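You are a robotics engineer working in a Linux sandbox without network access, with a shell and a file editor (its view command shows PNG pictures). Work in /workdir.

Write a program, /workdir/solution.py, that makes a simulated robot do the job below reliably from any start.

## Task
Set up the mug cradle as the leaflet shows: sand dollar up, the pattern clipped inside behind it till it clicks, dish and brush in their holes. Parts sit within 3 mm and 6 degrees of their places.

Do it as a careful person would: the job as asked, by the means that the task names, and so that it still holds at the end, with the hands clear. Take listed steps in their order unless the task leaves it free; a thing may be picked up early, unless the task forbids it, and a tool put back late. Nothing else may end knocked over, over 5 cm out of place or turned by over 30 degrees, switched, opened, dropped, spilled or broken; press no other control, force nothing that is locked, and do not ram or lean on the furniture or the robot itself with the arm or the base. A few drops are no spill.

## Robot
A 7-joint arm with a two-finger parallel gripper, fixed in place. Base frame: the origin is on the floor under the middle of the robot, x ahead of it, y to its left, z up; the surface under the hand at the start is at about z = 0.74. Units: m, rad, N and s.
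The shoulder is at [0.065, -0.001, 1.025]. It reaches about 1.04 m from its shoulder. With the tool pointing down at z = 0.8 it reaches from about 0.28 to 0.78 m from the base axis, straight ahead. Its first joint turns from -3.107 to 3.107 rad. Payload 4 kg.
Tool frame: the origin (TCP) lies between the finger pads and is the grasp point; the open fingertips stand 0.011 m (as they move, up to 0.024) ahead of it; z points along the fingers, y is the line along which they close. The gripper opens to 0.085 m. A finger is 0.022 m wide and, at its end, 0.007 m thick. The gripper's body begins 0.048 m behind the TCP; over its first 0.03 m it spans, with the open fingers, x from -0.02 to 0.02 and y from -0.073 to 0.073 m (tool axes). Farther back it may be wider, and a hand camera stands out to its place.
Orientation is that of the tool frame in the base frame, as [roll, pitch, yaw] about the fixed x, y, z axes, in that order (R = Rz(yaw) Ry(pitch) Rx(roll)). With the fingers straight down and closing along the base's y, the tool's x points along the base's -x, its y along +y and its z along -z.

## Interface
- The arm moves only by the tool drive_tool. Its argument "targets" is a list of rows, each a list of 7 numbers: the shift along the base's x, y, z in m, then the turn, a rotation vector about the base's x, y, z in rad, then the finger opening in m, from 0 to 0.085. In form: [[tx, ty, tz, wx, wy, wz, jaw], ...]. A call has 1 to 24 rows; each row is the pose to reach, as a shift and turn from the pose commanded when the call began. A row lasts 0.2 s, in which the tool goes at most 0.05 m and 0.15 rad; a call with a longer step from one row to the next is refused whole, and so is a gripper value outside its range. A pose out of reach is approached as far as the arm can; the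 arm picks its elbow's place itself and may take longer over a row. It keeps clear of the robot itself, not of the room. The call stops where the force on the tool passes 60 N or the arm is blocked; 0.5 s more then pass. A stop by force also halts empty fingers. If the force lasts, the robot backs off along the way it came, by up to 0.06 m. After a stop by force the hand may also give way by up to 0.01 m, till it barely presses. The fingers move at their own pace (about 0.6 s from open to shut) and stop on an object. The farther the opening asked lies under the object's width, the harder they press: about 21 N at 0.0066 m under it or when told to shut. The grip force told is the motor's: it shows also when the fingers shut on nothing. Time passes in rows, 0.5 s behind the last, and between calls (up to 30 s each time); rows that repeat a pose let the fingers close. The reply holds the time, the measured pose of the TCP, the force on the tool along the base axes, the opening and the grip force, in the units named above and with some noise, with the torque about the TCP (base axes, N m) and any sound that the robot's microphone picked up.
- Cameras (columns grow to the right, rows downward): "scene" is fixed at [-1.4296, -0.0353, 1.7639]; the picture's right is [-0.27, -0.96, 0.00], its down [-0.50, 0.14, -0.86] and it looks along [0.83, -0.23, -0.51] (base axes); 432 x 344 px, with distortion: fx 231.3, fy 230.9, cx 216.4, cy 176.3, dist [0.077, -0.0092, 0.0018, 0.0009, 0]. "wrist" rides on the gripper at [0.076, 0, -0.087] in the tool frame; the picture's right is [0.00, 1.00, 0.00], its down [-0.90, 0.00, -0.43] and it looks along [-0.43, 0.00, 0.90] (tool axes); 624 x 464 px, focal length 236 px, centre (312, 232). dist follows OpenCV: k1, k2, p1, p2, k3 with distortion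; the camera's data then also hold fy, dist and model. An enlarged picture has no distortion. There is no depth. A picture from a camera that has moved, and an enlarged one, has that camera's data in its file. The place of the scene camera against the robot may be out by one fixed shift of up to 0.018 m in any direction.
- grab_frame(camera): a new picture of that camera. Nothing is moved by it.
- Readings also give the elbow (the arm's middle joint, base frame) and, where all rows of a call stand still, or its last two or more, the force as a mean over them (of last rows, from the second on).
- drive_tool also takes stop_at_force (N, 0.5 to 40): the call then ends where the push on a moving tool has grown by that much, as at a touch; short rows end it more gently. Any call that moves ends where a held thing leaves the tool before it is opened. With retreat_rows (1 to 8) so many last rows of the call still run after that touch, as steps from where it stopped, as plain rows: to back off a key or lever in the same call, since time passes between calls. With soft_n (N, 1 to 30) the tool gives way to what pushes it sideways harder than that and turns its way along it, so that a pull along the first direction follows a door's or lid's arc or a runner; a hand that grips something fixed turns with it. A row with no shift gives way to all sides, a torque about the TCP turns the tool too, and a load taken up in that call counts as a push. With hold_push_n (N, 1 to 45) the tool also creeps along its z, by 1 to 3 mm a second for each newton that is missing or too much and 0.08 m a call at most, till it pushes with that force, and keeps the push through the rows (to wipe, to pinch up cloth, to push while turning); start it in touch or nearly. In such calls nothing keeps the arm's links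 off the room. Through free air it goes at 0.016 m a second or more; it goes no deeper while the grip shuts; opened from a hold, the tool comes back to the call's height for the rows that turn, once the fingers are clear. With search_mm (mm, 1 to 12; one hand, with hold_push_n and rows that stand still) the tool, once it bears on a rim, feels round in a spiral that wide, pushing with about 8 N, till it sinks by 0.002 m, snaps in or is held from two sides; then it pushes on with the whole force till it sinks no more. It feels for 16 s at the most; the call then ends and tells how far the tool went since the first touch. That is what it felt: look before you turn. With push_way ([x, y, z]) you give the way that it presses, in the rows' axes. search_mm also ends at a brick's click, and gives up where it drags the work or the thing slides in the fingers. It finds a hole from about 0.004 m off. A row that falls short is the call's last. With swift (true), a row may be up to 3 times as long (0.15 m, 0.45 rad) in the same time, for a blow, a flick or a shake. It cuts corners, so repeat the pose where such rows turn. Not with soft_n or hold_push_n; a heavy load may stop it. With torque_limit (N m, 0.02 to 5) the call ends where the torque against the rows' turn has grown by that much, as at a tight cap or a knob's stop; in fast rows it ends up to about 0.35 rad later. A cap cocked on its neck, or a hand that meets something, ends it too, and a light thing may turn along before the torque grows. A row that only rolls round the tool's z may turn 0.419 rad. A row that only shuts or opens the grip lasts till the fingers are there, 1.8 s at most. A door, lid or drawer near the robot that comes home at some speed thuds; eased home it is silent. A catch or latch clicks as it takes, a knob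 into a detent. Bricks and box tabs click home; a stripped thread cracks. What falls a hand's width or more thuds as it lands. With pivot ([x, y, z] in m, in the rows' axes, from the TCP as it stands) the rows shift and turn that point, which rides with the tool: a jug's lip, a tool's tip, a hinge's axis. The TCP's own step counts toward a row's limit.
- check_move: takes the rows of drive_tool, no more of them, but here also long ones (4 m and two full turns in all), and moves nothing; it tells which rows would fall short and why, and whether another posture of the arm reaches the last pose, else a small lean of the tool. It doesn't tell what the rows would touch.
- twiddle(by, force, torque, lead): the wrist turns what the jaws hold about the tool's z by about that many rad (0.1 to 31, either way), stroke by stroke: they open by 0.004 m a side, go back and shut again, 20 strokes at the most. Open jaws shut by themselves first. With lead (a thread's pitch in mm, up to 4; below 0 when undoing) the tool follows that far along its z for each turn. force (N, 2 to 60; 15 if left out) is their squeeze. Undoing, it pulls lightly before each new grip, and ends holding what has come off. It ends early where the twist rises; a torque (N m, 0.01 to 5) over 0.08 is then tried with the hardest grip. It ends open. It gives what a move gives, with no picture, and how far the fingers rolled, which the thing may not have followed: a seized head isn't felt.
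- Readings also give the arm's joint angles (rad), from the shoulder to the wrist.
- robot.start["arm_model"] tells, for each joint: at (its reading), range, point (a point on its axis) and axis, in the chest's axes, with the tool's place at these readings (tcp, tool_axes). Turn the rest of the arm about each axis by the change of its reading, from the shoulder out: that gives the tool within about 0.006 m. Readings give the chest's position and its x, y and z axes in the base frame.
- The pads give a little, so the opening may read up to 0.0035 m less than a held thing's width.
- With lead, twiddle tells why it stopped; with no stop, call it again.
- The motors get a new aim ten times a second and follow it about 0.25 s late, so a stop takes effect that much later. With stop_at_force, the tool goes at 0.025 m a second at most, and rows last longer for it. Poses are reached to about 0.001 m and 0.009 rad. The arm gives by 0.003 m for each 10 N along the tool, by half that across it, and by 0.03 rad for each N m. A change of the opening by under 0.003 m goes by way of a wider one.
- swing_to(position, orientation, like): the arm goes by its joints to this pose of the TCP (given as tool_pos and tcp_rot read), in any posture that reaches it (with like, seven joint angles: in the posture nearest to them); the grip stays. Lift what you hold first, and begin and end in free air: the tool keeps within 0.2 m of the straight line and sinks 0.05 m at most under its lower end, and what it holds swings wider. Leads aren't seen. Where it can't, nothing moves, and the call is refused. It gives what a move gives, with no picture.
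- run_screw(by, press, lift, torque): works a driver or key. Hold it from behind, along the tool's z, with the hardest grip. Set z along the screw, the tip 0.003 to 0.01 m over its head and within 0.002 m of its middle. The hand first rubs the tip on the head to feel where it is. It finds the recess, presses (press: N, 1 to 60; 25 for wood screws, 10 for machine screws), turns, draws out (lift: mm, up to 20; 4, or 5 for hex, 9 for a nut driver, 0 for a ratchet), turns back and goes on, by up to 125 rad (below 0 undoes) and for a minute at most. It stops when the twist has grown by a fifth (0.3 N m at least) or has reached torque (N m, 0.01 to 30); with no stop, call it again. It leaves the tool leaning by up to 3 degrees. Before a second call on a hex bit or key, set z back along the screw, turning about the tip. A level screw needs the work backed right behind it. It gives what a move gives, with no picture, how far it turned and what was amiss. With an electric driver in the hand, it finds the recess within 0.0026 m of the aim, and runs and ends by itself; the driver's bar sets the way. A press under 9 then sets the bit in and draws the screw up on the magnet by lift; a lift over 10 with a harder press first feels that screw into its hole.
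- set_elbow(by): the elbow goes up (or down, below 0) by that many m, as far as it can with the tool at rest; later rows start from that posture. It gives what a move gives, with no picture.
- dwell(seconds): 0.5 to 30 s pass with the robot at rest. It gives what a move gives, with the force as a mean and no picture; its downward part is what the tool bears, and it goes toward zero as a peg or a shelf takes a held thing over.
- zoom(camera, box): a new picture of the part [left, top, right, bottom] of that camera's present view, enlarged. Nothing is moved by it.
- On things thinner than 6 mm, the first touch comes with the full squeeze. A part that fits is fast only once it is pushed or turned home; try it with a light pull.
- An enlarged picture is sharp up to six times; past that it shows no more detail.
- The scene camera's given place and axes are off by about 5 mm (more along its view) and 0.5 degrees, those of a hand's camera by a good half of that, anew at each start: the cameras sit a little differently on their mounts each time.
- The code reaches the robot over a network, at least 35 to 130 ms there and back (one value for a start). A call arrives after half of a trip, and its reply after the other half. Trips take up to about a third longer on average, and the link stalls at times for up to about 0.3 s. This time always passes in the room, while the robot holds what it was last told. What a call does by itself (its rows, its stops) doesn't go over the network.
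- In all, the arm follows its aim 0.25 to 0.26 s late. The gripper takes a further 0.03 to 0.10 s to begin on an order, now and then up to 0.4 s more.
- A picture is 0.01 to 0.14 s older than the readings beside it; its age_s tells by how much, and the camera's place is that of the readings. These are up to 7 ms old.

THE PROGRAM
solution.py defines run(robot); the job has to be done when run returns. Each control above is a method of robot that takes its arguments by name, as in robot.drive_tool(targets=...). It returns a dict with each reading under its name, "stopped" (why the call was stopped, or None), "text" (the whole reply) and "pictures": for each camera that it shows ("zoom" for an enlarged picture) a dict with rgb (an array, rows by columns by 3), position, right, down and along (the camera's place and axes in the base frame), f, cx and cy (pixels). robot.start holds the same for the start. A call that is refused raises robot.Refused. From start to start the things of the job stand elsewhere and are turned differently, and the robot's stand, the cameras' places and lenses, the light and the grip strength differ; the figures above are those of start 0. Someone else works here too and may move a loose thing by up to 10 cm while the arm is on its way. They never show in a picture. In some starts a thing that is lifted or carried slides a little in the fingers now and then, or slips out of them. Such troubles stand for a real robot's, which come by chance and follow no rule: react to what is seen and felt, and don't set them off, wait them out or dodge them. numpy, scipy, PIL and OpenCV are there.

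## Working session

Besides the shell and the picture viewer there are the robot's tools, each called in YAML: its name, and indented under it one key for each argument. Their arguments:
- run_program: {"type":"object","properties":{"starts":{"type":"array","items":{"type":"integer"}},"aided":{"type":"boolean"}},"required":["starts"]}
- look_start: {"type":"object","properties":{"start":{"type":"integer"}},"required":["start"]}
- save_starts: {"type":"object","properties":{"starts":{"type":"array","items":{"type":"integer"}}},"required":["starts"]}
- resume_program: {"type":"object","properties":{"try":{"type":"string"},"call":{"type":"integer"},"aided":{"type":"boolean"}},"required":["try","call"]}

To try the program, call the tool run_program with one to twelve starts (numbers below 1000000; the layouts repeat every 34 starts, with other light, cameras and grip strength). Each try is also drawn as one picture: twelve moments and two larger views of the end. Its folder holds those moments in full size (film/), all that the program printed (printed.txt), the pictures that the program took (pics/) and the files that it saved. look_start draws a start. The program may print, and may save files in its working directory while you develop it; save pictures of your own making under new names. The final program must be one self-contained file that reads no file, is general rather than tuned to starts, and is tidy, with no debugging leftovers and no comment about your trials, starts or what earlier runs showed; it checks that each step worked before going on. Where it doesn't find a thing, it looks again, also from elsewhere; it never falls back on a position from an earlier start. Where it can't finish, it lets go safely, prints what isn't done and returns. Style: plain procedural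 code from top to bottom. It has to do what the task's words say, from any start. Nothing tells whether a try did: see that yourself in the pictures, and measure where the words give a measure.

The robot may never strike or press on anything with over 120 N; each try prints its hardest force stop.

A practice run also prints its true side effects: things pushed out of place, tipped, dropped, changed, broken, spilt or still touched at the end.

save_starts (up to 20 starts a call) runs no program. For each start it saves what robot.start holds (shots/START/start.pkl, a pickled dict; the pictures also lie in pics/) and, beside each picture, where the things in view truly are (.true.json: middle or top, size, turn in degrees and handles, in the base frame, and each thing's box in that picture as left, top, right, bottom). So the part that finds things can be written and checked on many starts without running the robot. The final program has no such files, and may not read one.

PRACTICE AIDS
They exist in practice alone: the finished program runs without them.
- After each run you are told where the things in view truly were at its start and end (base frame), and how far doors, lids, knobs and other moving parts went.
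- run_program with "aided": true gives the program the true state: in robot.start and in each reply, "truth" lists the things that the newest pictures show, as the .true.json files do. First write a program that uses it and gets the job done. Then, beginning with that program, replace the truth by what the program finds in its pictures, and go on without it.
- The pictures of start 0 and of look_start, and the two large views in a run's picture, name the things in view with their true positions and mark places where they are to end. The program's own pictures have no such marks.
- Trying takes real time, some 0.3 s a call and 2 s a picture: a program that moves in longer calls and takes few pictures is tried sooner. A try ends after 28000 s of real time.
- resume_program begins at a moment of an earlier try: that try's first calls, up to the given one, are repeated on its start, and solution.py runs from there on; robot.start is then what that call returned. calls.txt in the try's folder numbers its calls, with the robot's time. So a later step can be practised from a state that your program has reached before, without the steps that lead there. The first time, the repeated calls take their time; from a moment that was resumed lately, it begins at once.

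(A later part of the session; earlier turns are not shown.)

```bash
cd /workdir && cat src/40_camera.py src/50_base.py src/55_outline.py
```

```text
# ---------------------------------------------------------------- the hand camera

def project(view, points, eye=None):
    """Where points of the base frame lie in a picture."""
    local = apply(inverse(view["tool"] @ (state["eye"] if eye is None else eye)), points)
    return view["f"] * local[..., :2] / np.maximum(local[..., 2:], 0.005) + view["centre"]


def on_level(view, pixels, height):
    """Where the rays through the pixels meet a level plane."""
    camera = view["tool"] @ state["eye"]
    flat = (np.asarray(pixels, float) - view["centre"]) / view["f"]
    rays = flat @ camera[:3, :2].T + camera[:3, 2]
    return camera[:3, 3] + rays * (height - camera[2, 3]) / np.minimum(rays[..., 2:], -1e-3)


def sample(image, pixels):
    pixels = pixels.astype(np.float32)
    return cv2.remap(image, pixels[..., 0], pixels[..., 1], cv2.INTER_LINEAR)


def silhouette(view, pieces, pose):
    """The mask that convex pieces cover in a picture."""
    mask = np.zeros(view["rgb"].shape[:2], np.uint8)
    for piece in pieces:
        pixels = np.clip(project(view, apply(pose, piece)), -1e4, 1e4)
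        cv2.fillConvexPoly(mask, cv2.convexHull(np.round(pixels * 8).astype(np.int32)), 1, shift=3)
    return mask


def fingertip(opening):
    """How far the fingertips stand ahead of the TCP."""
    return -0.033 + np.sqrt(0.057 ** 2 - (opening / 2 - 0.006) ** 2)


def hand_pieces(opening):
    half, tip = opening / 2, fingertip(opening)
    pad = box((-0.012, 0.012), (half - 0.0005, half + 0.012), (tip - 0.04, tip + 0.001))
    link = np.vstack([box((-0.016, 0.016), (half, half + 0.03), (tip - 0.036,)),
                      box((-0.021, 0.021), (half - 0.003, half + 0.034), (tip - 0.048,)),
                      box((-0.021, 0.021), (0.005, 0.075), (-0.085,))])
    palm = box((-0.03, 0.03), (-0.035, 0.035), (-0.09, -0.06))
    return [pad, pad * [1, -1, 1], link, link * [1, -1, 1], palm]


def make_view(picture, tool, opening):
    view = {"rgb": cv2.GaussianBlur(picture["rgb"].astype(np.float32), (0, 0), 0.7), "tool": tool,
            "f": picture["f"], "centre": np.array([picture["cx"], picture["cy"]]) - 0.5}
    view["free"] = 1 - silhouette(view, hand_pieces(opening), tool).astype(np.float32)
    return view


def snap(robot, points=None):
    """Takes a picture with the hand camera, enlarged round the points if any are given."""
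    if points is None:
        picture = robot.grab_frame(camera="wrist")["pictures"]["wrist"]
    else:
        size = state["lens"]["size"]
        pixels = np.clip(project({**state["lens"], "tool": state["tool"]}, points), 0, size)
        half = size / 2 * np.clip(np.max((np.ptp(pixels, axis=0) + 12) / size), 0.2, 1)
        middle = np.clip((pixels.min(0) + pixels.max(0)) / 2, half, size - half)
        window = [int(round(v)) for v in (*(middle - half), *(middle + half))]
        picture = robot.zoom(camera="wrist", box=window)["pictures"]["zoom"]
    return make_view(picture, state["tool"], state["opening"])


def image_normals(view, points, tangents, outward):
    """The pixels of edge points, and the edges' outward normals in the picture."""
    pixels = project(view, points)
    normals = unit(project(view, points + 1e-4 * tangents) - pixels)[:, ::-1] * [1, -1]
    side = np.sum(normals * (project(view, points + 1e-4 * outward) - pixels), 1)
    return pixels, normals * np.where(side < 0, -1, 1)[:, None]


def search_edges(view, points, pixels, normals, reach, response, least):
    """Looks along each normal for the peak of a response; gives the matches as a dict."""
    offsets = np.arange(-reach - 4, reach + 4.01, 0.25)
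    track = pixels[:, None] + offsets[None, :, None] * normals[:, None]
    score = response(track)[:, 16:-16]
    offsets = offsets[16:-16]
    peak = np.argmax(score * (1 - 0.4 * (offsets / reach) ** 2), 1)
    rows = np.arange(len(peak))
    for _ in range(4):
        peak = np.clip(peak, 1, len(offsets) - 2)
        around = score[rows[:, None], peak[:, None] + [-1, 0, 1]]
        summit, peak = peak, peak + np.argmax(around, 1) - 1
    before, at, after = around.T
    found = offsets[summit] + 0.125 * (after - before) / np.maximum(2 * at - before - after, 1e-6)
    visible = sample(view["free"], track[:, 8:-8]).min(1) > 0.99
    good = visible & (at > least) & (summit == peak)
    return {"view": view, "points": points[good], "normals": normals[good], "visible": int(visible.sum()),
            "pixels": (pixels + found[:, None] * normals)[good]}


def misfit(matches, pose, eye=None):
    """How far, in pixels, the model's edges lie from the matched ones."""
    return np.concatenate([np.sum((project(m["view"], apply(pose, m["points"]), eye) - m["pixels"]) * m["normals"], 1)
                           for m in matches])


def robust_fit(residual, values, spread, scale):
    """Gauss-Newton with outlier weights; spread is how far each value may be expected from zero."""
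    for _ in range(5):
        error = residual(values)
        jacobian = np.column_stack([(residual(values + 1e-5 * e) - error) / 1e-5 for e in np.eye(len(values))]) * spread
        weight = 0.25 / (scale ** 2 + error ** 2)
        normal = jacobian.T @ (jacobian * weight[:, None]) + np.eye(len(values))
        values = values - spread * np.linalg.solve(normal, jacobian.T @ (weight * error) + values / spread)
    return values


def nudge(values):
    return shift(values[:3]) @ turn(values[3:6])


def agreement(matches, pose, within=1.0):
    """The share of the visible model edges that were found where the pose puts them."""
    return np.sum(abs(misfit(matches, pose)) < within) / max(sum(m["visible"] for m in matches), 20)


# ---------------------------------------------------------------- finding the cradle base

def rectangle_edges(middle, half, spacing):
    points, normals = [], []
    for across, along, (a, b) in ((X, Y, half), (Y, X, half[::-1])):
        for side in (-1, 1):
            for t in np.linspace(-b + 3 * MM, b - 3 * MM, max(5, int(2 * b / spacing))):
                points.append(middle + side * a * across + t * along)
                normals.append(side * across)
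    return np.array(points), np.array(normals)


def base_edges():
    """Points on the edges of the base's top face, with normals towards the bright wood."""
    edges = [rectangle_edges(slot, SLOT_HALF, 5 * MM) for slot in SLOTS]
    edges += [(middle + ring(radius, 0, 24), ring(1, 0, 24)) for middle, radius in HOLES.values()]
    points, normals = rectangle_edges(np.zeros(3), BASE_HALF, 10 * MM)
    edges.append((points, -normals))
    return np.vstack([e[0] for e in edges]), np.vstack([e[1] for e in edges])


def match_base(view, pose, reach):
    points, normals = base_edges()
    outward = normals @ pose[:3, :3].T
    pixels, normals = image_normals(view, apply(pose, points), np.cross(outward, Z), outward)

    def brightening(track):
        return 4 * gaussian_filter1d(sample(view["rgb"], track) @ [0.8, 0.4, -0.2], 1.6, axis=1, order=1)

    return search_edges(view, points, pixels, normals, reach, brightening, 3)


def spot_base(view):
    """The likeliest pose of the base in a picture, and its score up to 1."""
    cell, half = 2.5 * MM, 72
    middle = on_level(view, [view["rgb"].shape[1] / 2, view["rgb"].shape[0] / 3], state["table"] + BASE_THICK)
    steps = np.arange(-220, 220) * cell
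    ground = middle + steps[None, :, None] * X + steps[:, None, None] * Y
    pixels = project(view, ground)
    rgb, free = sample(view["rgb"], pixels), sample(view["free"], pixels) > 0.99
    wood = (np.clip(((rgb[..., 0] - rgb[..., 2]) / (rgb[..., 0] + 10) - 0.15) / 0.15, 0, 1) * free).astype(np.float32)
    disc = cv2.getStructuringElement(cv2.MORPH_ELLIPSE, (11, 11))
    grey = rgb[..., :2].mean(2)
    closed = cv2.morphologyEx(grey, cv2.MORPH_CLOSE, disc)
    dark = np.clip((closed - grey) / (closed + 10), 0, 0.3) * cv2.morphologyEx(wood, cv2.MORPH_CLOSE, disc) * free
    x, y = np.meshgrid(*[np.arange(-half, half + 1) * cell] * 2)
    face = ((abs(x) < BASE_HALF[0]) & (abs(y) < BASE_HALF[1])).astype(np.float32)
    cuts = sum((abs(x - s[0]) < SLOT_HALF[0]) & (abs(y - s[1]) < SLOT_HALF[1]) for s in SLOTS).astype(np.float32)
    for centre, radius in HOLES.values():
        cuts += 3 * (np.hypot(x - centre[0], y - centre[1]) < radius) * (radius < 0.01)
    cuts = (cuts / cuts.sum() - face / face.sum()) / 0.3
    best = (-1, None)
    for degrees in range(0, 360, 4):
        spin = cv2.getRotationMatrix2D((half, half), -degrees, 1)
        score = (cv2.matchTemplate(dark, cv2.warpAffine(cuts, spin, cuts.shape), cv2.TM_CCORR)
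                 * cv2.matchTemplate(wood, cv2.warpAffine(face / face.sum(), spin, cuts.shape), cv2.TM_CCORR))
        _, top, _, (column, row) = cv2.minMaxLoc(score)
        if top > best[0]:
            best = (top, shift(ground[row + half, column + half]) @ turn(Z * degrees * DEG))
    return best[1], best[0]


def fit_base(views, pose, reaches=(6, 4, 2, 1.5), calibrate=False):
    """Refines the base's pose; with calibrate also its height and the camera's place on the hand."""
    spread = np.r_[0.02, 0.02, 0.01 if calibrate else 1e-6, 1e-6, 1e-6, 0.1,
                   np.repeat([4 * MM, 0.01], 3) * (1 if calibrate else 1e-4)]
    values, eye = np.zeros(12), state["eye"]
    for reach in reaches:
        matches = [match_base(view, pose @ nudge(values), reach) for view in views]
        values = robust_fit(lambda v: misfit(matches, pose @ nudge(v), eye @ nudge(v[6:])), values, spread, reach / 5)
        if calibrate:
            state["eye"] = eye @ nudge(values[6:])
    return pose @ nudge(values), agreement(matches, pose @ nudge(values))


# ---------------------------------------------------------------- fitting a part's outline

def ramp(value, low, high):
    return np.clip((value - low) / (high - low), 0, 1)


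def likeness(kind, rgb):
    """How well colours suit a kind of part, from 0 to 1."""
    r, g, b = np.moveaxis(rgb * state["gain"] + 1, -1, 0)
    if kind == "saddle":
        return ramp(r, 150, 115) * ramp((r - g) / r, 0.1, 0.2) * ramp((r - g) / r, 0.56, 0.48)
    if kind == "peg":
        return ramp((r - g) / r, 0.3, 0.42) * ramp(r - g, 35, 55) * ramp((g - b) / r, 0.3, 0.22)
    if kind == "dish":
        return ramp((r - b) / r, 0.32, 0.22) * ramp(r, 50, 80)
    return ramp((b - r) / b, 0.15, 0.35) * ramp(b - g, 3, 12)


def outline(view, pieces, pose):
    """Points of a shape that lie on its outline in a picture, their pixels and outward normals."""
    hulls, points, normals, owner = [], [], [], []
    for number, piece in enumerate(pieces):
        pixels = np.clip(project(view, apply(pose, piece)), -3e3, 3e3).astype(np.float32)
        order = cv2.convexHull(pixels, returnPoints=False).ravel()
        order = np.r_[order, order[0]]
        sides = np.diff(pixels[order], axis=0)
        outward = unit(sides[:, ::-1] * [1, -1])
        length = np.r_[0, np.cumsum(np.linalg.norm(sides, axis=1))]
        place = np.interp(np.linspace(0, length[-1], 140, endpoint=False), length, np.arange(len(order)))
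        side, part = np.minimum(place.astype(int), len(sides) - 1), (place % 1)[:, None]
        points.append(piece[order[side]] * (1 - part) + piece[order[side + 1]] * part)
        normals.append(outward[side])
        owner.append(np.full(len(side), number))
        hulls.append((outward, np.sum(outward * pixels[order[:-1]], 1)))
    points, normals, owner = np.vstack(points), np.vstack(normals), np.concatenate(owner)
    pixels = project(view, apply(pose, points))
    keep = np.ones(len(points), bool)
    for number, (outward, offset) in enumerate(hulls):
        keep &= (owner == number) | (((pixels + 2 * normals) @ outward.T - offset).max(1) > 0)
    return points[keep], pixels[keep], normals[keep]


def match_outline(view, kind, pose, reach, floor):
    points, pixels, normals = outline(view, SHAPES[kind], pose)
    shown = apply(pose, points)[:, 2] > floor

    def colour_edge(track):
        rgb = sample(view["rgb"], track)
        like = likeness(kind, rgb)
        change = 4 * np.linalg.norm(gaussian_filter1d(rgb, 1.6, axis=1, order=1), axis=2)
        gate = np.roll(like, 10, 1) * (1 - 0.8 * np.roll(like, -12, 1))
        return change * cv2.dilate(gate, np.ones((1, 7)))

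    return search_edges(view, points[shown], pixels[shown], normals[shown], reach, colour_edge, 3)


def fit_part(views, kind, pose, spread, reaches=(12, 7, 4, 2), floor=0.0):
    """Refines a part's pose; spread gives the leeway along and about its own axes. Also gives the agreement."""
    pivot = shift(np.vstack(SHAPES[kind]).mean(0))
    values = np.zeros(6)

    def posed(v):
        return pose @ pivot @ nudge(v) @ inverse(pivot)

    for reach in reaches:
        matches = [match_outline(view, kind, posed(values), reach, floor) for view in views]
        values = robust_fit(lambda v: misfit(matches, posed(v)), values, np.array(spread) + 1e-6, reach / 4)
    return posed(values), agreement(matches, posed(values), 1.5)
```

```bash
cd /workdir && cat src/56_mug.py src/60_travel.py src/65_survey.py rec.py expc.py dev.py
```

```text
# ---------------------------------------------------------------- the mug in pictures

def match_rim(view, pose, reach):
    """Matches the mug's rim, which shows as a thin dark line."""
    points, radial = ring(RIM_RADIUS, MUG_HEIGHT, 120), ring(1, 0, 120) @ pose[:3, :3].T
    pixels, normals = image_normals(view, apply(pose, points), np.cross(radial, pose[:3, 2]), radial)
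    width = np.median(abs(np.sum((project(view, apply(pose, points) + 2.6 * MM * radial) - pixels) * normals, 1)))
    sigma = np.clip(width / 2.2, 0.8, 3) * 4

    def dark_line(track):
        return sigma ** 2 * gaussian_filter1d(np.log(sample(view["rgb"], track).mean(2) + 20), sigma, axis=1, order=2)

    return search_edges(view, points, pixels, normals, reach, dark_line, 0.04)


def fit_rim(views, pose, spread, reaches=(12, 7, 4, 2.5), pivot=Z * MUG_HEIGHT):
    values = np.zeros(6)

    def posed(v):
        return pose @ shift(pivot) @ nudge(v) @ shift(-pivot)

    for reach in reaches:
        matches = [match_rim(view, posed(values), reach) for view in views]
        values = robust_fit(lambda v: misfit(matches, posed(v)), values, np.array(spread) + 1e-6, reach / 4)
    return posed(values), agreement(matches, posed(values), 1.5)


# ---------------------------------------------------------------- moving through free air

def surface_points(kind):
    """Points spread over a part, to keep the arm clear of it."""
    if kind == "mug":
        body = np.vstack([ring(0.056 - (MUG_HEIGHT - z) * TAPER, z, 24) for z in np.linspace(0.012, MUG_HEIGHT, 6)])
        arc = np.linspace(-1.6, 1.6, 9)
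        return np.vstack([body, np.c_[0.058 + 0.038 * np.cos(arc), 0 * arc, 0.055 + 0.033 * np.sin(arc)]])
    if kind == "saddle":
        return np.array([[x, y, min(67, 15 + abs(y))] for x in (-6, 6) for y in range(-60, 61, 8)]
                        + [[x, y, z] for x in (-6, 6) for y in (-60, 60) for z in range(0, 60, 12)]) * MM
    if kind == "clip":
        return np.vstack([box((-8, 8), (-8, 8), (0, 18)), box((-28, 0, 28), (0, 14), (-62, -35, -8))]) * MM
    radius, height = {"peg": (0.008, 0.083), "dish": (0.025, 0.024), "brush": (0.006, 0.15)}[kind]
    return np.vstack([ring(radius, z, 12 if kind == "dish" else 6) for z in np.linspace(0, height, int(height / 0.015) + 2)])


def obstacles(skip=()):
    clouds = [apply(pose, surface_points(KINDS[name])) for name, pose in state["seen"].items() if name not in skip]
    return np.vstack(clouds + [np.zeros((1, 3))])


def hand_boxes(opening):
    """Boxes round fingers, knuckles, palm, camera and wrist, as low and high corners in the tool frame."""
    half, tip = opening / 2, fingertip(opening)
    wide = 0.06 + 0.15 * opening
    return np.array([[(-0.011, half, tip - 0.04), (0.011, half + 0.011, tip)],
                     [(-0.011, -half - 0.011, tip - 0.04), (0.011, -half, tip)],
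                     [(-0.018, half, -0.048), (0.018, half + 0.031, tip - 0.038)],
                     [(-0.018, -half - 0.031, -0.048), (0.018, -half, tip - 0.038)],
                     [(-0.02, -wide, -0.11), (0.02, wide, -0.048)],
                     [(-0.038, -0.045, -0.15), (0.038, 0.045, -0.075)],
                     [(0.03, -0.045, -0.135), (0.098, 0.045, -0.075)],
                     [(-0.045, -0.045, -0.36), (0.045, 0.045, -0.15)]])


def box_distance(boxes, points):
    outside = np.maximum(np.maximum(boxes[:, None, 0] - points, points - boxes[:, None, 1]), 0)
    return np.sqrt(np.min(np.sum(outside ** 2, 2)))


def headroom(points):
    """The least height of points over the boards, and over the leaflet that leans behind the cradle."""
    offset = points - state["base"][:3, 3]
    behind, aside = offset @ state["back"], offset @ np.cross(Z, state["back"])
    leaflet = np.clip((behind - 0.15) * 1.37, 0, 0.28) * (abs(aside) < 0.3)
    return np.min(points[:, 2] - state["table"] - np.maximum(leaflet, BOARD_THICK))


def clearance(tool, opening, cloud):
    """How far the hand stays from the things in the cloud and from what lies under it."""
    boxes = hand_boxes(opening)
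    corners = boxes[:, np.indices((2, 2, 2)).reshape(3, -1).T, np.arange(3)].reshape(-1, 3)
    return min(box_distance(boxes, apply(inverse(tool), cloud)), headroom(apply(tool, corners)))


def path_clearance(path):
    """The clearance of hand and load at each posture of a path."""
    cloud, result = obstacles(), []
    load = surface_points(KINDS[state["held"]]) if state["held"] else None
    for joints in path:
        tool = forward(joints)[0]
        room = clearance(tool, max(state["opening"], state["jaw"]), cloud)
        if load is not None:
            part = tool @ state["grip"]
            bounds = np.array([[load.min(0), load.max(0)]])
            room = min(room, box_distance(bounds, apply(inverse(part), cloud)), headroom(apply(part, load)))
        result.append(room)
    return np.array(result)


def raised(joints, height):
    """A posture like the given one with the TCP at least that high, drawn in or out as reach demands."""
    tool = forward(joints)[0]
    if tool[2, 3] >= height:
        return joints
    outward = unit((tool[:3, 3] - state["shoulder"]) * [1, 1, 0])
    for pull in (0, -0.03, 0.03, -0.06, 0.06, -0.1, -0.15):
        found = solve_joints(shift(Z * (height - tool[2, 3]) + outward * pull) @ tool, joints)
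        if found is not None and found[3] > 0.3:
            return found
    return joints


def joint_path(corners, pace):
    """Postures through the corners, a row apart, with a gentle start and end."""
    fine = np.vstack([np.linspace(a, b, 12) for a, b in zip(corners, corners[1:])])
    tools = [forward(joints)[0] for joints in fine]
    steps = np.array([gap(a, b) for a, b in zip(tools, tools[1:])]) / [0.044, 0.135]
    rows = np.r_[0, np.cumsum(np.maximum(steps.max(1), abs(np.diff(fine, axis=0)).max(1) / 0.15))] / pace
    count = int(np.ceil(rows[-1])) + 2
    speed = np.minimum(1, np.minimum(np.arange(1, count + 1), np.arange(count, 0, -1)) / 3)
    marks = np.cumsum(speed) / speed.sum() * rows[-1]
    return np.column_stack([np.interp(marks, rows, column) for column in fine.T])


def swing(robot, pose, joints):
    orientation = Rotation.from_matrix(pose[:3, :3]).as_euler("xyz")
    return note(robot.swing_to(position=pose[:3, 3].tolist(), orientation=orientation.tolist(), like=joints.tolist()))


def travel(robot, pose, joints):
    """Takes the tool over everything on the table to a pose, arriving in the given posture."""
    start, best = state["joints"], (-1, None)
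    ends = path_clearance([start, joints])
    for height in (0, 0.2, 0.26, 0.32, 0.38):
        level = state["table"] + height
        path = joint_path([start, raised(start, level), raised(joints, level), joints], 0.8 if state["held"] else 1)
        tips = np.array([forward(q)[0][:3, 3] for q in path])
        away = np.linalg.norm(tips[:, None] - [state["tool"][:3, 3], pose[:3, 3]], axis=2)
        margin = np.min(path_clearance(path) - np.minimum(0.04, (ends + 0.2 * away).min(1) - 0.003))
        if margin > best[0]:
            best = (margin, path)
        if margin > 0:
            break
    path = best[1]
    poses = [forward(q)[0] for q in path]
    if start[5] * joints[5] < 0:
        for row in np.linspace(-1, len(path) - 1, len(path) // 8 + 2).astype(int)[1:]:
            swing(robot, poses[row], path[row])
    else:
        drive(robot, poses[:-1] + [pose])
    if gap(state["tool"], pose)[0] > 0.003 or abs(state["joints"] - joints).max() > 0.5:
        if np.linalg.norm(state["force"]) > 25:
            raise Trouble("the arm met something on its way")
        nearest = int(np.argmin([gap(state["tool"], p) @ np.array([1, 0.3]) for p in poses]))
        for row in np.linspace(nearest, len(path) - 1, (len(path) - nearest) // 8 + 2).astype(int)[1:]:
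            swing(robot, poses[row], path[row])


def effort(joints, origin):
    """The cost of going to a posture from another."""
    return strain(joints) + 0.15 * abs(joints - origin).max() + 0.6 * (joints[5] * origin[5] < 0)


def look_from(robot, target, distance, directions):
    """Brings the camera to that distance from the target, looking along the first good direction."""
    cloud, options = obstacles(), []
    sight = frame(state["eye"][:3, 3], [-0.1, 0, 1], X)
    for rank, direction in enumerate(directions):
        for roll in np.arange(0, 360, 15) * DEG:
            tool = frame(target - unit(direction) * distance, direction, heading(roll)) @ inverse(sight)
            if clearance(tool, WIDE, cloud) > 0.03:
                options += [(effort(q, state["joints"]) + 0.4 * rank, tool, q) for q in postures(tool)]
    if not options:
        raise Trouble("no place to look from is in reach")
    _, tool, joints = min(options, key=lambda option: option[0])
    travel(robot, tool, joints)


def slanted(angle, slant):
    """A direction that leans from straight down towards a bearing."""
    return heading(angle) * np.sin(slant) - Z * np.cos(slant)


def from_above(target):
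    return [slanted(bearing(target), slant * DEG) for slant in (0, 12, 24, -12, 36)]


# ---------------------------------------------------------------- the first look round

def base_corners(pose):
    return apply(pose, box((-0.15, 0.15), (-0.12, 0.12), (0,)))


def overview(robot, middle):
    """A wide picture from high over a point, with the row of boards running across it."""
    for slant in (0, 10, 20, 30):
        direction = slanted(bearing(middle), slant * DEG)
        tool = frame(middle - 0.48 * direction, direction, heading(bearing(middle))) @ shift(-state["eye"][:3, 3])
        for joints in postures(tool)[:1]:
            travel(robot, tool, joints)
            return snap(robot)
    raise Trouble("no place to look from is in reach")


def survey(robot):
    """Finds the base, and from three pictures of it the camera's true place on the hand."""
    top = state["table"] + BASE_THICK
    first = bearing(state["tool"][:3, 3])
    guesses = [heading(first + degrees * DEG) * 0.55 + Z * top for degrees in (0, -35, 35, -70, 70)]
    pose, score = spot_base(snap(robot))
    if score > 0.5:
        guesses.insert(0, pose[:3, 3])
    for guess in guesses:
        state.update(base=shift(guess), back=heading(bearing(guess)))
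        views = [overview(robot, guess)]
        pose, share = fit_base(views, spot_base(views[0])[0])
        if share > 0.55:
            break
    else:
        raise Trouble("the cradle base is nowhere in sight")
    middle = pose[:3, 3]
    state.update(base=pose, back=heading(bearing(middle)))
    if np.linalg.norm(middle - guess) > 0.06:
        views = [overview(robot, middle)]
    for side in (-1, 1):
        across = bearing(middle) + side * 80 * DEG
        for slant in (28, 20, 10, 0):
            direction = slanted(across, slant * DEG)
            tool = frame(middle - 0.31 * direction, direction, heading(across)) @ shift(-state["eye"][:3, 3])
            found = postures(tool)
            if found:
                travel(robot, tool, found[0])
                views.append(snap(robot, base_corners(pose)))
                break
    state["base"], share = fit_base(views, pose, (14, 10, 7, 4, 2, 1.5), calibrate=True)
    if share < 0.6:
        raise Trouble("the pictures of the cradle base do not agree")
    state["table"] = state["base"][2, 3] - BASE_THICK
    wood = apply(state["base"], box(np.linspace(-0.12, 0.12, 20), np.linspace(-0.09, 0.09, 20), (0,)))
    state["gain"] = (np.array([213, 165, 112]) / np.median(sample(views[0]["rgb"], project(views[0], wood)[None])[0], 0)).astype(np.float32)
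    return views



# ======== development recorder
import pickle as _pk, traceback as _tb, time as _time, sys as _sys
np.set_printoptions(precision=2,suppress=True,linewidth=200)
_LOG=[]; _VIEWS=[]; _TRUE={}; _TXT=[]
NAMES={'saddle':'notched saddle','peg':'red peg','dish':'paint dish','brush':'chubby blue brush','clip':'pattern clip','mug':'frosted glass mug'}
def pp(T): return f"{np.round(T[:3,3]*1000,1)} {np.round(Rotation.from_matrix(T[:3,:3]).as_euler('xyz',degrees=True),1)}"
def dbg(*a): _TXT.append(f"[c{len(_LOG)} v{len(_VIEWS)-1}] "+' '.join(pp(x) if isinstance(x,np.ndarray) and x.shape==(4,4) else (f'{x:.4g}' if isinstance(x,(float,np.floating)) else str(x)) for x in a))
class _Rec:
    def __init__(s,r): s.r=r; s.start=r.start; s.Refused=r.Refused
    def __getattr__(s,n):
        f=getattr(s.r,n)
        def g(**k):
            who='/'.join(x.name for x in _tb.extract_stack()[-5:-1])
            try: r=f(**k)
            except s.Refused as e:
                _LOG.append(f'{len(_LOG)+1} {n} REFUSED {e} {who}'); dbg('REFUSED',n,e); raise
            o={a:b for a,b in k.items() if a not in('targets','like','position','orientation')}
            L=f"{len(_LOG)+1} {n[:5]} {len(k.get('targets',[]))} {o or ''} "
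            if 'tool_pos' in r:
                known=('t:','tool_pos','tcp_rot','contact_force','wrist_torque','opening','grip_force','joint angles','elbow','chest','truth')
                extra=[l for l in r['text'].split('\n') if not l.startswith(known)]
                L+=f"t{r['t']} p{r['tool_pos']} F{r['contact_force']} M{r['wrist_torque']} o{r['opening']} g{r['grip_force']} q{np.round(r['joint angles'],1)} {r['stopped'] or ''} {extra or ''}"
                snd=[l for l in extra if any(w in l for w in ('sound','click','thud','left','reach','crack'))]
                if snd: dbg('   !',snd)
            if r.get('truth'): _TRUE['now']=r['truth']; _TRUE.setdefault('all',[]).append((len(_LOG)+1,r['truth']))
            _LOG.append(L+' '+who); return r
        return g
_mv=make_view
def make_view(picture,tool,opening):
    _VIEWS.append(dict(png=cv2.imencode('.png',picture['rgb'])[1],pic={k:v for k,v in picture.items() if k!='rgb'},tool=tool,opening=opening,call=len(_LOG),truth=_TRUE.get('now'),who=[x.name for x in _tb.extract_stack()[-6:-2]],state=_pk.dumps({k:v for k,v in state.items() if k!='views'})))
    v=_mv(picture,tool,opening); v['id']=len(_VIEWS)-1; return v
_run=run
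def run(robot):
    try: _run(_Rec(robot))
    except Exception: dbg(_tb.format_exc()); print(_tb.format_exc()[-600:]); raise
    finally:
        open('log.txt','w').write('\n'.join(_LOG)+'\n'); open('dbg.txt','w').write('\n'.join(_TXT)+'\n'); _pk.dump(_VIEWS,open('views.pkl','wb'))
def tpose(kind,x):
    T=shift([*x['centre'][:2],x['foot_top_z'][0]])@turn(Z*x['yaw']*DEG)
    if kind=='clip': T=T@shift([0,-0.002,0.063])
    if kind=='mug': T=T@shift([0.0205,0,0])@turn(Z*np.pi)
    return T
def tr(kind):
    t=_TRUE['now']; t=t['things'] if isinstance(t,dict) else t
    return [x for x in t if x['name']==NAMES[kind]]
def goto(robot,T):
    q=min(postures(T),key=lambda q:effort(q,state['joints'])); travel(robot,T,q)
def resume(robot):
    robot.start={**START1,**robot.start,'pictures':{}}; begin(robot)
    state['eye']=frame([0.076,0,-0.087],[-.4307,0,.9025],Y)@nudge(np.array([0.5,0.2,-2.7,1.8,1.6,0.5])/1000)
    state.update(base=shift([.4679,.070,.7597])@turn(Z*-89.95*DEG),back=X,gain=np.float32([.96,.95,.89])); B=state['base']
    for n,s in zip(('rear saddle','front saddle'),SLOTS): state['seen'][n]=B@shift(s-Z*.01)
    for n in ('foot peg','handle peg'): state['seen'][n]=B@shift(HOLES[n][0]-Z*.01)
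    state['seen'].update(brush=shift([.363,-.32,.746]),dish=shift([.358,-.23,.758]),clip=shift([.5525,-.305,.8385])@turn(-Z*90*DEG)@turn(-X*6*DEG))
def rim_grip(phi,beta,flip):
    e=heading(phi); t=np.cross(e,Z); u=Z*np.cos(TAPER)+e*np.sin(TAPER)
    z=-(u*np.cos(beta)+t*np.sin(beta)); x=flip*(u*np.sin(beta)-t*np.cos(beta))
    d0=0.011*(np.cos(beta)-abs(np.sin(beta)))
    return frame(e*RIM_RADIUS+Z*MUG_HEIGHT-u*d0+t*0.0065*np.sin(beta),z,x)
def clip_grip(beta,flip):
    z=Y*np.sin(beta)-Z*np.cos(beta); up=Y*np.cos(beta)+Z*np.sin(beta)
    low=np.array([0,-0.003,0.002])
    return frame(low+up*0.011-z*fingertip(0.016),z,flip*up)
START1={'arm_model': {'at': [-0.05219, 0.39043, 0.65851, 1.42384, -0.23824, 1.40726, -2.42845], 'range': [[-3.05433, 3.05433], [-2.19911, 2.19911], [-3.05433, 3.05433], [0.03491, 2.53073], [-3.05433, 3.05433], [-2.04204, 2.04204], [-3.05433, 3.05433]], 'point': [[0.06, 0.0, -0.1284], [0.0597, -0.0054, 0.0], [0.1394, -0.0159, 0.1945], [0.2232, -0.0152, 0.3876], [0.3827, -0.1449, 0.3523], [0.4619, -0.2131, 0.335], [0.462, -0.213, 0.1676]], 'axis': [[0.0, 0.0, 1.0], [0.0522, 0.9986, 0.0], [-0.3801, 0.0199, -0.9247], [0.6064, 0.7603, -0.2329], [-0.7466, 0.6452, 0.1624], [0.6539, 0.7566, -0.0001], [-0.0003, 0.0003, 1.0]], 'slides': [False, False, False, False, False, False, False], 'tcp': [0.4621, -0.2131, 0.0255], 'tool_axes': [[-1.0, -0.0005, -0.0003], [-0.0005, 1.0, -0.0003], [0.0003, -0.0003, -1.0]]}}
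import glob,pickle,types,time,sys,os
import numpy as np
np.set_printoptions(precision=2,suppress=True,linewidth=200)
for f in sorted(glob.glob('/workdir/src/[0-9]*.py')): exec(compile(open(f).read(),f,'exec'))
from truth import truth
def start(s):
    d=pickle.load(open(f'/workdir/shots/{s}/start.pkl','rb')); begin(types.SimpleNamespace(start=d)); return d
def sheet(ims,cols,w=None,f='/workdir/pics/a.png'):
    ims=[np.clip(i,0,255).astype('u1') for i in ims]
    ims=[np.dstack([i]*3) if i.ndim==2 else i for i in ims]
    if w: ims=[cv2.resize(i,(w,int(i.shape[0]*w/i.shape[1])),interpolation=cv2.INTER_AREA) for i in ims]
    h=max(i.shape[0] for i in ims); w=max(i.shape[1] for i in ims)
    W=np.zeros((h*-(-len(ims)//cols),w*cols,3),'u1')
    for k,i in enumerate(ims): W[h*(k//cols):h*(k//cols)+i.shape[0],w*(k%cols):w*(k%cols)+i.shape[1]]=i
    cv2.imwrite(f,W[...,::-1])
def pp(T): return f"{np.round(T[:3,3]*1000,1)} {np.round(Rotation.from_matrix(T[:3,:3]).as_euler('xyz',degrees=True),1)}"
NAMES={'saddle':'notched saddle','peg':'red peg','dish':'paint dish','brush':'chubby blue brush','clip':'pattern clip','mug':'frosted glass mug'}
def tpose(kind,x):
    T=shift([*x['centre'][:2],x['foot_top_z'][0]])@turn(Z*x['yaw']*DEG)
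    if kind=='clip': T=T@shift([0,-0.002,0.063])
    if kind=='mug': T=T@shift([0.0205,0,0])@turn(Z*np.pi)
    return T
def loadrun(D):
    if not os.path.isdir(D): D=glob.glob(f'/workdir/runs/{D}*')[0]
    return pickle.load(open(D+'/views.pkl','rb'))
def getview(V,i,setstate=True):
    r=V[i]
    if setstate: state.update(pickle.loads(r['state']))
    v=make_view({**r['pic'],'rgb':cv2.imdecode(r['png'],1)},r['tool'],r['opening']); v['truth']=r['truth']; v['id']=i; return v
def draw(v,kind,pose,col=(0,255,0),im=None):
    im=v['rgb'].copy() if im is None else im
    for p in outline(v,SHAPES[kind],pose)[1]: cv2.circle(im,(int(p[0]*8),int(p[1]*8)),4,col,-1,shift=3)
    return im
```

```bash
cd /workdir && cat exp6.py; ls runs/011*; cat runs/011*/log.txt | cut -c1-520 | tail -40; cat show.py; cat runs/011*/calls.txt | tail -20 | cut -c1-300
```

```text
def tt(): return [(x['name'][:3],x['centre'],x['tilt']) for x in _TRUE['now'] if x['name'][:3] in('pat','fro') or (x['tilt'] and x['name'][:3] in ('red','not'))]
def run(robot):
    resume(robot); B=state['base']; state['seen'].pop('clip'); goal=B@frame([-.0825,-.012,.0727],[np.cos(7*DEG),0,np.sin(7*DEG)],Y)@shift([0,-.0004,-.0007]); state['seen']['mug']=goal
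    C=shift([.5533,-.3047,.8384])@turn(-Z*90*DEG)@turn(-X*5.7*DEG); G=clip_grip(40*DEG,1); state['jaw']=0.04
    goto(robot,C@G@shift(-Z*0.06))
    move(robot,C@G,0.015); set_jaw(robot,0); state['grip']=inverse(state['tool'])@C; state['held']='clip'
    move(robot,shift(Z*0.015)@state['tool'],0.005); move(robot,shift(Z*0.07)@state['tool'],0.03)
    K=goal@shift([0,RIM_RADIUS,MUG_HEIGHT])@turn(Z*np.pi); G=turn(X*3*DEG)@inverse(state['grip'])
    goto(robot,K@shift([0,0.003,0.08])@G)
    move(robot,K@shift([0,0.0,0.016])@G,0.015); snap(robot); dbg(tt())
    move(robot,K@shift([0,0.0,0.002])@G,0.003)
    G=turn(X*0.5*DEG)@inverse(state['grip']); P=state['tool']
    for z,y in ((1,0.5),(0,1),(-1,1.5),(-2,1.5),(-3,1.5),(-4,1.5),(-5,1.5),(-6,1.5),(-7,1.5),(-8,1.5),(-10,1.5),(-12,1.5)):
        Q=K@shift([0,y*MM,z*MM])@G
        r=note(robot.drive_tool(targets=[np.r_[Q[:3,3]-P[:3,3],rotvec_of(Q@inverse(P)),0].tolist()]*4)); P=Q
        snap(robot); dbg(z,inverse(K)@state['tool']@state['grip'],r.get('mean force'),tt(),[x['centre'] for x in _TRUE['now'] if x['name']=='cradle base'])
        if np.linalg.norm(state['force'])>30: break
    dbg(list(r))
    move(robot,K@shift([0,0,0.006])@G,0.002,stop_at_force=30); snap(robot); dbg(state['force'],tt())
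    set_jaw(robot,0.035); move(robot,state['tool']@shift(-Z*0.08),0.02); snap(robot); dbg(tt())
calls.txt
dbg.txt
film
film.png
log.txt
pics
printed.txt
solution.py
views.pkl
1 grab_ 0 {'camera': 'wrist'}  run/run/resume/begin
2 drive 12  t168.2 p[0.5129, -0.3052, 0.9169] F[-0.1, 0.0, -0.1] M[0.02, 0.02, 0.03] o0.0401 g0.1 q[-1.1  0.5 -0.4  1.9 -0.6  0.4  1.3]  ["joints allow a turn about the tool's z of: [4.887, -3.316]"] run/goto/travel/drive
3 drive 5  t169.8 p[0.5452, -0.3046, 0.8661] F[-0.2, -0.3, 0.1] M[0.03, 0.0, -0.01] o0.0401 g0.0 q[-1.   0.7 -0.4  1.9 -0.6  0.3  1.4]  ["joints allow a turn about the tool's z of: [4.887, -3.316]"] run/run/move/drive
4 drive 2  t171.0 p[0.5451, -0.3045, 0.8661] F[0.2, -0.2, -0.1] M[0.03, -0.01, 0.01] o0.0161 g25.4 q[-1.   0.7 -0.4  1.9 -0.6  0.3  1.4]  ['mean force: [-0.03, 0.07, 0.06]', "joints allow a turn about the tool's z of: [4.887, -3.316]"] run/run/set_jaw/drive
5 drive 4  t172.4 p[0.545, -0.3046, 0.8821] F[0.4, 0.2, -1.0] M[-0.03, 0.08, -0.04] o0.0161 g25.8 q[-1.   0.6 -0.4  1.8 -0.6  0.3  1.3]  ["joints allow a turn about the tool's z of: [4.887, -3.316]"] run/run/move/drive
6 drive 3  t173.6 p[0.5456, -0.3041, 0.9529] F[0.8, -0.3, 0.2] M[0.06, 0.05, -0.02] o0.0161 g26.0 q[-1.   0.5 -0.3  1.8 -0.6  0.5  1.2]  ["joints allow a turn about the tool's z of: [4.712, -3.316]"] run/run/move/drive
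7 drive 21  t178.4 p[0.4553, -0.0391, 0.9173] F[-0.1, 0.4, -0.5] M[0.02, -0.01, 0.01] o0.0161 g26.3 q[-0.5  0.6  0.1  1.7 -0.6  1.3 -0.7]  ["joints allow a turn about the tool's z of: [2.618, -5.585]"] run/goto/travel/drive
8 drive 5  t180.0 p[0.4567, 0.0264, 0.9146] F[-0.3, -0.3, -0.7] M[-0.01, 0.0, 0.02] o0.0161 g25.8 q[-0.4  0.6  0.   1.8 -0.7  1.2 -0.7]  ["joints allow a turn about the tool's z of: [2.618, -5.585]"] run/run/move/drive
9 grab_ 0 {'camera': 'wrist'}  <module>/run/run/snap
10 drive 5  t181.8 p[0.4563, 0.0397, 0.913] F[0.4, 0.3, 0.2] M[-0.06, 0.0, 0.02] o0.0161 g26.1 q[-0.4  0.5  0.   1.9 -0.7  1.2 -0.7]  ["joints allow a turn about the tool's z of: [2.618, -5.76]"] run/run/move/drive
11 drive 4  t183.2 p[0.4562, 0.04, 0.9117] F[-0.5, -0.8, -1.6] M[-0.08, 0.01, 0.0] o0.0161 g26.1 q[-0.4  0.6  0.   1.9 -0.7  1.2 -0.7]  ['mean force: [0.24, -0.24, -1.55]', "joints allow a turn about the tool's z of: [2.618, -5.585]"] _run_code/<module>/run/run
12 grab_ 0 {'camera': 'wrist'}  <module>/run/run/snap
13 drive 4  t184.7 p[0.456, 0.0409, 0.9116] F[0.2, -1.0, 0.5] M[-0.07, -0.01, 0.03] o0.0161 g25.8 q[-0.4  0.6  0.   1.9 -0.8  1.2 -0.7]  ['mean force: [-0.08, -0.3, -0.85]', "joints allow a turn about the tool's z of: [2.618, -5.585]"] _run_code/<module>/run/run
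14 grab_ 0 {'camera': 'wrist'}  <module>/run/run/snap
15 drive 4  t186.3 p[0.4558, 0.0415, 0.9109] F[0.8, -0.5, 2.0] M[0.02, 0.02, 0.06] o0.0161 g25.6 q[-0.4  0.6  0.   1.9 -0.8  1.2 -0.7]  ['mean force: [0.42, -1.22, 1.53]', "joints allow a turn about the tool's z of: [2.618, -5.585]"] _run_code/<module>/run/run
16 grab_ 0 {'camera': 'wrist'}  <module>/run/run/snap
17 drive 4  t187.8 p[0.4559, 0.0419, 0.9108] F[-0.6, -1.1, 2.0] M[0.0, 0.0, -0.02] o0.0161 g25.5 q[-0.4  0.6  0.   1.9 -0.8  1.2 -0.7]  ['mean force: [0.21, -1.52, 2.49]', "joints allow a turn about the tool's z of: [2.618, -5.585]"] _run_code/<module>/run/run
18 grab_ 0 {'camera': 'wrist'}  <module>/run/run/snap
19 drive 4  t189.3 p[0.4561, 0.0432, 0.9113] F[-0.3, -1.8, 2.9] M[0.06, 0.01, -0.01] o0.0161 g26.2 q[-0.4  0.6  0.   1.9 -0.8  1.2 -0.7]  ['mean force: [-0.1, -2.23, 3.13]', "joints allow a turn about the tool's z of: [2.618, -5.585]"] _run_code/<module>/run/run
20 grab_ 0 {'camera': 'wrist'}  <module>/run/run/snap
21 drive 4  t190.9 p[0.4563, 0.0439, 0.9115] F[-0.6, -1.6, 3.0] M[0.03, 0.0, 0.01] o0.0161 g25.8 q[-0.4  0.6  0.   1.9 -0.8  1.2 -0.7]  ['mean force: [0.17, -1.74, 3.06]', "joints allow a turn about the tool's z of: [2.618, -5.585]"] _run_code/<module>/run/run
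22 grab_ 0 {'camera': 'wrist'}  <module>/run/run/snap
23 drive 4  t192.4 p[0.4562, 0.0454, 0.9116] F[0.1, -1.0, 3.6] M[0.02, 0.0, 0.01] o0.0161 g25.9 q[-0.4  0.6  0.   1.9 -0.8  1.2 -0.7]  ['mean force: [0.2, -2.04, 3.3]', "joints allow a turn about the tool's z of: [2.618, -5.585]"] _run_code/<module>/run/run
24 grab_ 0 {'camera': 'wrist'}  <module>/run/run/snap
25 drive 4  t193.9 p[0.4565, 0.0462, 0.9114] F[0.7, -1.1, 1.9] M[0.02, -0.05, 0.01] o0.0161 g25.9 q[-0.4  0.6  0.   1.9 -0.8  1.2 -0.7]  ['mean force: [0.23, -1.75, 3.04]', "joints allow a turn about the tool's z of: [2.618, -5.585]"] _run_code/<module>/run/run
26 grab_ 0 {'camera': 'wrist'}  <module>/run/run/snap
27 drive 4  t195.5 p[0.4563, 0.0471, 0.9116] F[-0.4, -2.4, 3.1] M[0.0, -0.03, 0.02] o0.0161 g25.8 q[-0.4  0.6  0.   1.9 -0.8  1.2 -0.7]  ['mean force: [-0.12, -1.89, 3.51]', "joints allow a turn about the tool's z of: [2.618, -5.585]"] _run_code/<module>/run/run
28 grab_ 0 {'camera': 'wrist'}  <module>/run/run/snap
29 drive 4  t197.0 p[0.4567, 0.048, 0.9115] F[0.1, -3.6, 4.9] M[0.03, -0.02, 0.03] o0.0161 g26.1 q[-0.4  0.6  0.   1.9 -0.8  1.2 -0.7]  ['mean force: [-0.37, -3.02, 5.23]', "joints allow a turn about the tool's z of: [2.618, -5.585]"] _run_code/<module>/run/run
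30 grab_ 0 {'camera': 'wrist'}  <module>/run/run/snap
31 drive 4  t198.6 p[0.4566, 0.0497, 0.9118] F[-0.6, -4.0, 5.9] M[0.01, 0.04, 0.06] o0.0161 g25.3 q[-0.4  0.6  0.   1.9 -0.8  1.2 -0.7]  ['mean force: [-0.51, -3.82, 5.84]', "joints allow a turn about the tool's z of: [2.618, -5.585]"] _run_code/<module>/run/run
32 grab_ 0 {'camera': 'wrist'}  <module>/run/run/snap
33 drive 4  t200.1 p[0.4563, 0.0512, 0.912] F[-0.3, -3.7, 6.7] M[-0.01, 0.08, 0.03] o0.0161 g25.5 q[-0.4  0.6  0.   1.9 -0.8  1.2 -0.7]  ['mean force: [-0.74, -4.13, 5.55]', "joints allow a turn about the tool's z of: [2.618, -5.76]"] _run_code/<module>/run/run
34 grab_ 0 {'camera': 'wrist'}  <module>/run/run/snap
35 drive 9 {'stop_at_force': 30} t202.6 p[0.4563, 0.0369, 0.9101] F[-0.4, 1.7, 2.7] M[0.11, 0.01, 0.02] o0.0161 g25.7 q[-0.4  0.6  0.   1.9 -0.7  1.2 -0.7]  ["joints allow a turn about the tool's z of: [2.618, -5.585]"] run/run/move/drive
36 grab_ 0 {'camera': 'wrist'}  <module>/run/run/snap
37 drive 2  t204.0 p[0.4565, 0.037, 0.9091] F[-0.4, -0.5, 0.9] M[0.01, 0.02, 0.01] o0.0349 g0.1 q[-0.4  0.6  0.   1.9 -0.8  1.2 -0.7]  ['mean force: [0.22, 0.0, 0.36]', "joints allow a turn about the tool's z of: [2.618, -5.585]"] run/run/set_jaw/drive
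38 drive 4  t205.4 p[0.4554, -0.0179, 0.9685] F[0.2, -0.3, -0.5] M[0.01, 0.01, 0.01] o0.0349 g0.0 q[-0.5  0.5  0.1  1.7 -0.7  1.4 -0.7]  ["joints allow a turn about the tool's z of: [2.618, -5.585]"] run/run/move/drive
39 grab_ 0 {'camera': 'wrist'}  <module>/run/run/snap
from dev import *
V=loadrun(sys.argv[1]); ims=[]
for i in sys.argv[4:]:
    im=cv2.imdecode(V[int(i)]['png'],1); cv2.putText(im,i,(5,25),0,0.9,(255,0,255),2); ims.append(im)
sheet(ims,int(sys.argv[2]),int(sys.argv[3]))
131 189.4 s grab_frame
132 190.9 s drive_tool
133 191.0 s grab_frame
134 192.4 s drive_tool
135 192.5 s grab_frame
136 193.9 s drive_tool
137 194.1 s grab_frame
138 195.5 s drive_tool
139 195.6 s grab_frame
140 197.0 s drive_tool
141 197.1 s grab_frame
142 198.6 s drive_tool
143 198.7 s grab_frame
144 200.1 s drive_tool
145 200.2 s grab_frame
146 202.6 s drive_tool
147 202.7 s grab_frame
148 204.0 s drive_tool
149 205.4 s drive_tool
150 205.5 s grab_frame
```

```bash
cd /workdir && cat exp1.py exp3.py clipfit.py truth.py; nproc; free -g; grep -h -o "\[['\"].*" runs/0*/log.txt | sed 's/[-0-9.]\+/N/g' | cut -c1-200 | sed 's/\] [a-z_<].*//' | sort | uniq -c | sort -rn | head -30
```

```text
def tpose(kind,x):
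    T=shift([*x['centre'][:2],x['foot_top_z'][0]])@turn(Z*x['yaw']*DEG)
    if kind=='clip': T=T@shift([0,-0.002,0.063])
    if kind=='mug': T=T@shift([0.0205,0,0])@turn(Z*np.pi)
    return T
def tr(kind):
    t=_TRUE['now']; t=t['things'] if isinstance(t,dict) else t
    return [x for x in t if x['name']==NAMES[kind]]
def goto(robot,T):
    q=min(postures(T),key=lambda q:effort(q,state['joints'])); travel(robot,T,q)
def simple(robot,name,pose,G,goal,width):
    kind=KINDS[name]; state['seen'].pop(name,None); state['jaw']=width+0.025
    goto(robot,shift(Z*0.09)@pose@G)
    v=snap(robot,apply(pose,surface_points(kind)*1.3))
    p2,a=fit_part([v],kind,pose,[.005,.005,.0003,.005,.005,.1*(kind=='saddle')],floor=0.76); dbg(name,pose,p2,a); pose=p2
    settle(robot,pose@G); set_jaw(robot,0.0)
    state['grip']=inverse(state['tool'])@pose; state['held']=name
    move(robot,shift(Z*0.02)@state['tool'],0.007); move(robot,shift(Z*0.08)@state['tool'])
    goto(robot,shift(Z*0.11)@goal@G); settle(robot,shift(Z*0.012)@goal@G)
    v=snap(robot); b,a=fit_base([v],state['base']); dbg('base',inverse(state['base'])@b,a)
    p2,a=fit_part([v],kind,state['tool']@state['grip'],[.002,.002,.002,.05,.05,.01]); dbg('inhand',inverse(state['tool']@state['grip'])@p2,a)
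    move(robot,shift(-Z*0.02)@goal@G,0.002,stop_at_force=5)
    dbg('depth',inverse(goal)@state['tool']@state['grip'],state['force'])
    drive(robot,[state['tool']]*6,hold_push_n=12)
    dbg('depth',inverse(goal)@state['tool']@state['grip'],state['force'])
    set_jaw(robot,width+0.02); state['held']=None; state['seen'][name]=shift(-Z*0.012)@goal
    move(robot,shift(Z*0.1)@state['tool']); snap(robot); dbg(tr(kind))
def run(robot):
    begin(robot); e0=state['eye']; views=survey(robot); dbg(state['base'],inverse(e0)@state['eye'],state['gain'])
    _TRUE['now']=_VIEWS[views[0]['id']]['truth']
    L={k:[tpose(k,x) for x in tr(k)] for k in NAMES}; dbg(_TRUE['now'])
    for n,k in KINDS.items(): state['seen'][n]=L[k].pop(0)
    B=state['base']; S=dict(state['seen'])
    for n,s in zip(('rear saddle','front saddle'),SLOTS):
        simple(robot,n,S[n],frame([0,-0.03,0.048],-Z,Y),B@shift(s),0.012)
    for n,x in (('foot peg',-X),('handle peg',Y)):
        simple(robot,n,S[n],frame([0,0,0.07],-Z,x),B@shift(HOLES[n][0]),0.016)
def run(robot):
    resume(robot); B=state['base']
    M=shift([.4681,-.1998,.758])@turn(Z*110*DEG); G=rim_grip(170*DEG,BETA*DEG,1); goal=B@frame([-.0825,-.012,.0727],[np.cos(7*DEG),0,np.sin(7*DEG)],Y)
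    state['seen']['mug']=M; state['jaw']=0.025
    goto(robot,shift(Z*0.06)@M@G); v=snap(robot); m,a=fit_rim([v],M,[.01,.01,.0005,0,0,0]); dbg('mug',m,a); state['seen'].pop('mug')
    move(robot,M@G,0.015); set_jaw(robot,0); state['grip']=inverse(state['tool'])@M; state['held']='mug'
    def hand(tag):
        r=note(robot.dwell(seconds=0.5)); v=snap(robot); P=state['tool']@state['grip']; m,a=fit_rim([v],P,[.003,.003,.003,.1,.1,.001],(24,14,8,4,2.5)); dbg(tag,inverse(P)@m,a,state['force'],r['wrist_torque'],state['opening'],[(x['centre'],x['yaw'],x['tilt']) for x in tr('mug')]); return m
    hand('shut'); move(robot,shift(Z*0.02)@state['tool'],0.005); hand('lift')
    move(robot,shift(Z*0.08)@state['tool'],0.03)
    goto(robot,shift(Z*0.07)@goal@G); m=hand('over'); state['grip']=inverse(state['tool'])@m; G=inverse(state['grip'])
    move(robot,shift(Z*0.012)@goal@G,0.02); move(robot,shift(-Z*0.008)@goal@G,0.002,stop_at_force=4); dbg('down',inverse(B)@state['tool']@state['grip']); hand('down')
    set_jaw(robot,0.015); hand('open')
    move(robot,shift(goal[:3,2]*0.03)@state['tool']@shift(-Z*0.05),0.02); state['held']=None; state['seen']['mug']=goal; set_jaw(robot,0.085)
    vs=[]
    for d in ([-1,0.4,-1],[-1,-0.3,-0.5],[0,0,-1]):
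        look_from(robot,apply(goal,Z*0.09),0.22,[B[:3,:3]@d]); vs.append(snap(robot,apply(goal,surface_points('mug')*1.1)))
    m,a=fit_rim(vs[:2],goal,[.005,.005,.005,.1,.1,0]); dbg('placed',inverse(goal)@m,a,tr('mug')); goal=m
    C=state['seen'].pop('clip'); G=clip_grip(40*DEG,1); state['jaw']=0.04
    look_from(robot,C[:3,3],0.2,from_above(C[:3,3])); vs=[snap(robot,apply(C,surface_points('clip')*1.2))]
    goto(robot,C@G@shift(-Z*0.06)); vs.append(snap(robot,apply(C,surface_points('clip')*1.2)))
    C,a=fit_part(vs,'clip',C,[.003,.003,.001,.03,.03,.05]); dbg('clip',C,a)
    move(robot,C@G,0.015); set_jaw(robot,0); state['grip']=inverse(state['tool'])@C; state['held']='clip'; snap(robot)
    move(robot,shift(Z*0.015)@state['tool'],0.005); dbg(state['force'],state['opening']); move(robot,shift(Z*0.07)@state['tool'],0.03)
    K=goal@shift([0,RIM_RADIUS,MUG_HEIGHT])@turn(Z*np.pi); G=inverse(state['grip'])
    goto(robot,K@shift([0,0.003,0.08])@G); snap(robot)
    move(robot,K@shift([0,0.0,0.016])@G,0.015); dbg(state['force']); snap(robot)
    move(robot,K@shift([0,0.0,-0.008])@G,0.002,stop_at_force=3); dbg('in',inverse(K)@state['tool']@state['grip'],state['force']); snap(robot); dbg(tr('clip'),tr('mug'))
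    move(robot,K@shift([0,0.0,-0.008])@G,0.002,stop_at_force=8); dbg('in',inverse(K)@state['tool']@state['grip'],state['force']); snap(robot); dbg(tr('clip'),tr('mug'))
    set_jaw(robot,0.035); move(robot,state['tool']@shift(-Z*0.08),0.02); snap(robot); dbg(tr('clip'),tr('mug'))
BETA=40
from dev import *
from scipy.optimize import least_squares
V=loadrun('009'); vs=[getview(V,i) for i in range(5)]; V8=loadrun('008'); vs+=[getview(V8,i,False) for i in (9,10)]
C=state['seen']['clip']
def rbox(a,b,h,r):
    d=unit(np.array([[i,j,k] for i in(0,1,2.4) for j in (0,1,2.4) for k in(0,1,2.4)][1:],float))
    return np.vstack([(np.array([a-r,b-r,h/2-r])+r*d)*s+[0,0,h/2] for s in box((-1,1),(-1,1),(-1,1))])*MM
res=[]
for b in (7.3,7.7,8):
  for h in (17,18,19):
    for r in (1,1.5,2):
        SHAPES['clip']=[rbox(8,b,h,r)]
        C2,a=fit_part(vs,'clip',C,[.003,.003,.003,.1,.1,.1],(16,12,7,4,3)); e=misfit([match_outline(v,'clip',C2,3,0) for v in vs],C2); res.append((np.median(abs(e)),b,h,r,a,C2))
res.sort(key=lambda x:x[0])
for x in res[:4]: print(x[:5],pp(x[5]))
_,b,h,r,a,C=res[0]
ims=[]
arc=np.linspace(-.56,.56,15)
def card(z,R): return np.c_[R*np.sin(arc),54.4-R*np.cos(arc),z+0*arc]*MM
for v in vs[:6]:
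    im=(255*(v['rgb']/255)**0.8)
    P=np.vstack([box((-7.5,7.5),(-6,-3.5),(0,-10))*MM,card(-8,52),card(-62,47.3)])
    for p in np.vstack([project(v,apply(C,P)),outline(v,[rbox(8,b,h,r)],C)[1][::3]]): cv2.circle(im,(int(p[0]*8),int(p[1]*8)),10,(255,0,0),-1,shift=3)
    ims.append(im)
sheet(ims,3)
import json,pickle
def truth(s):
    seen={}
    for c in ('scene','wrist'):
        t=json.load(open(f'/workdir/shots/{s}/pics/000_{c}.true.json'))
        for x in t['things']:
            seen[(x['name'],tuple(x['centre']))]=x
    out={}
    for k,x in sorted(seen.items()): out.setdefault(x['name'],[]).append(x)
    return out
2
               total        used        free      shared  buff/cache   available
Mem:               3           0           3           0           0           3
Swap:              0           0           0
    131 ["joints allow a turn about the tool's z of: [N, N]"
     39 ['mean force: [N, N, N]', "joints allow a turn about the tool's z of: [N, N]"
     28 ['mean force: [N, N, N]'
      5 ["joints allow a turn about the tool's z of: [N, N]", "stopped in row N: the force on the tool changed by as much as was asked; the commanded pose now lies on the row's line, as far along as the tool 
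```

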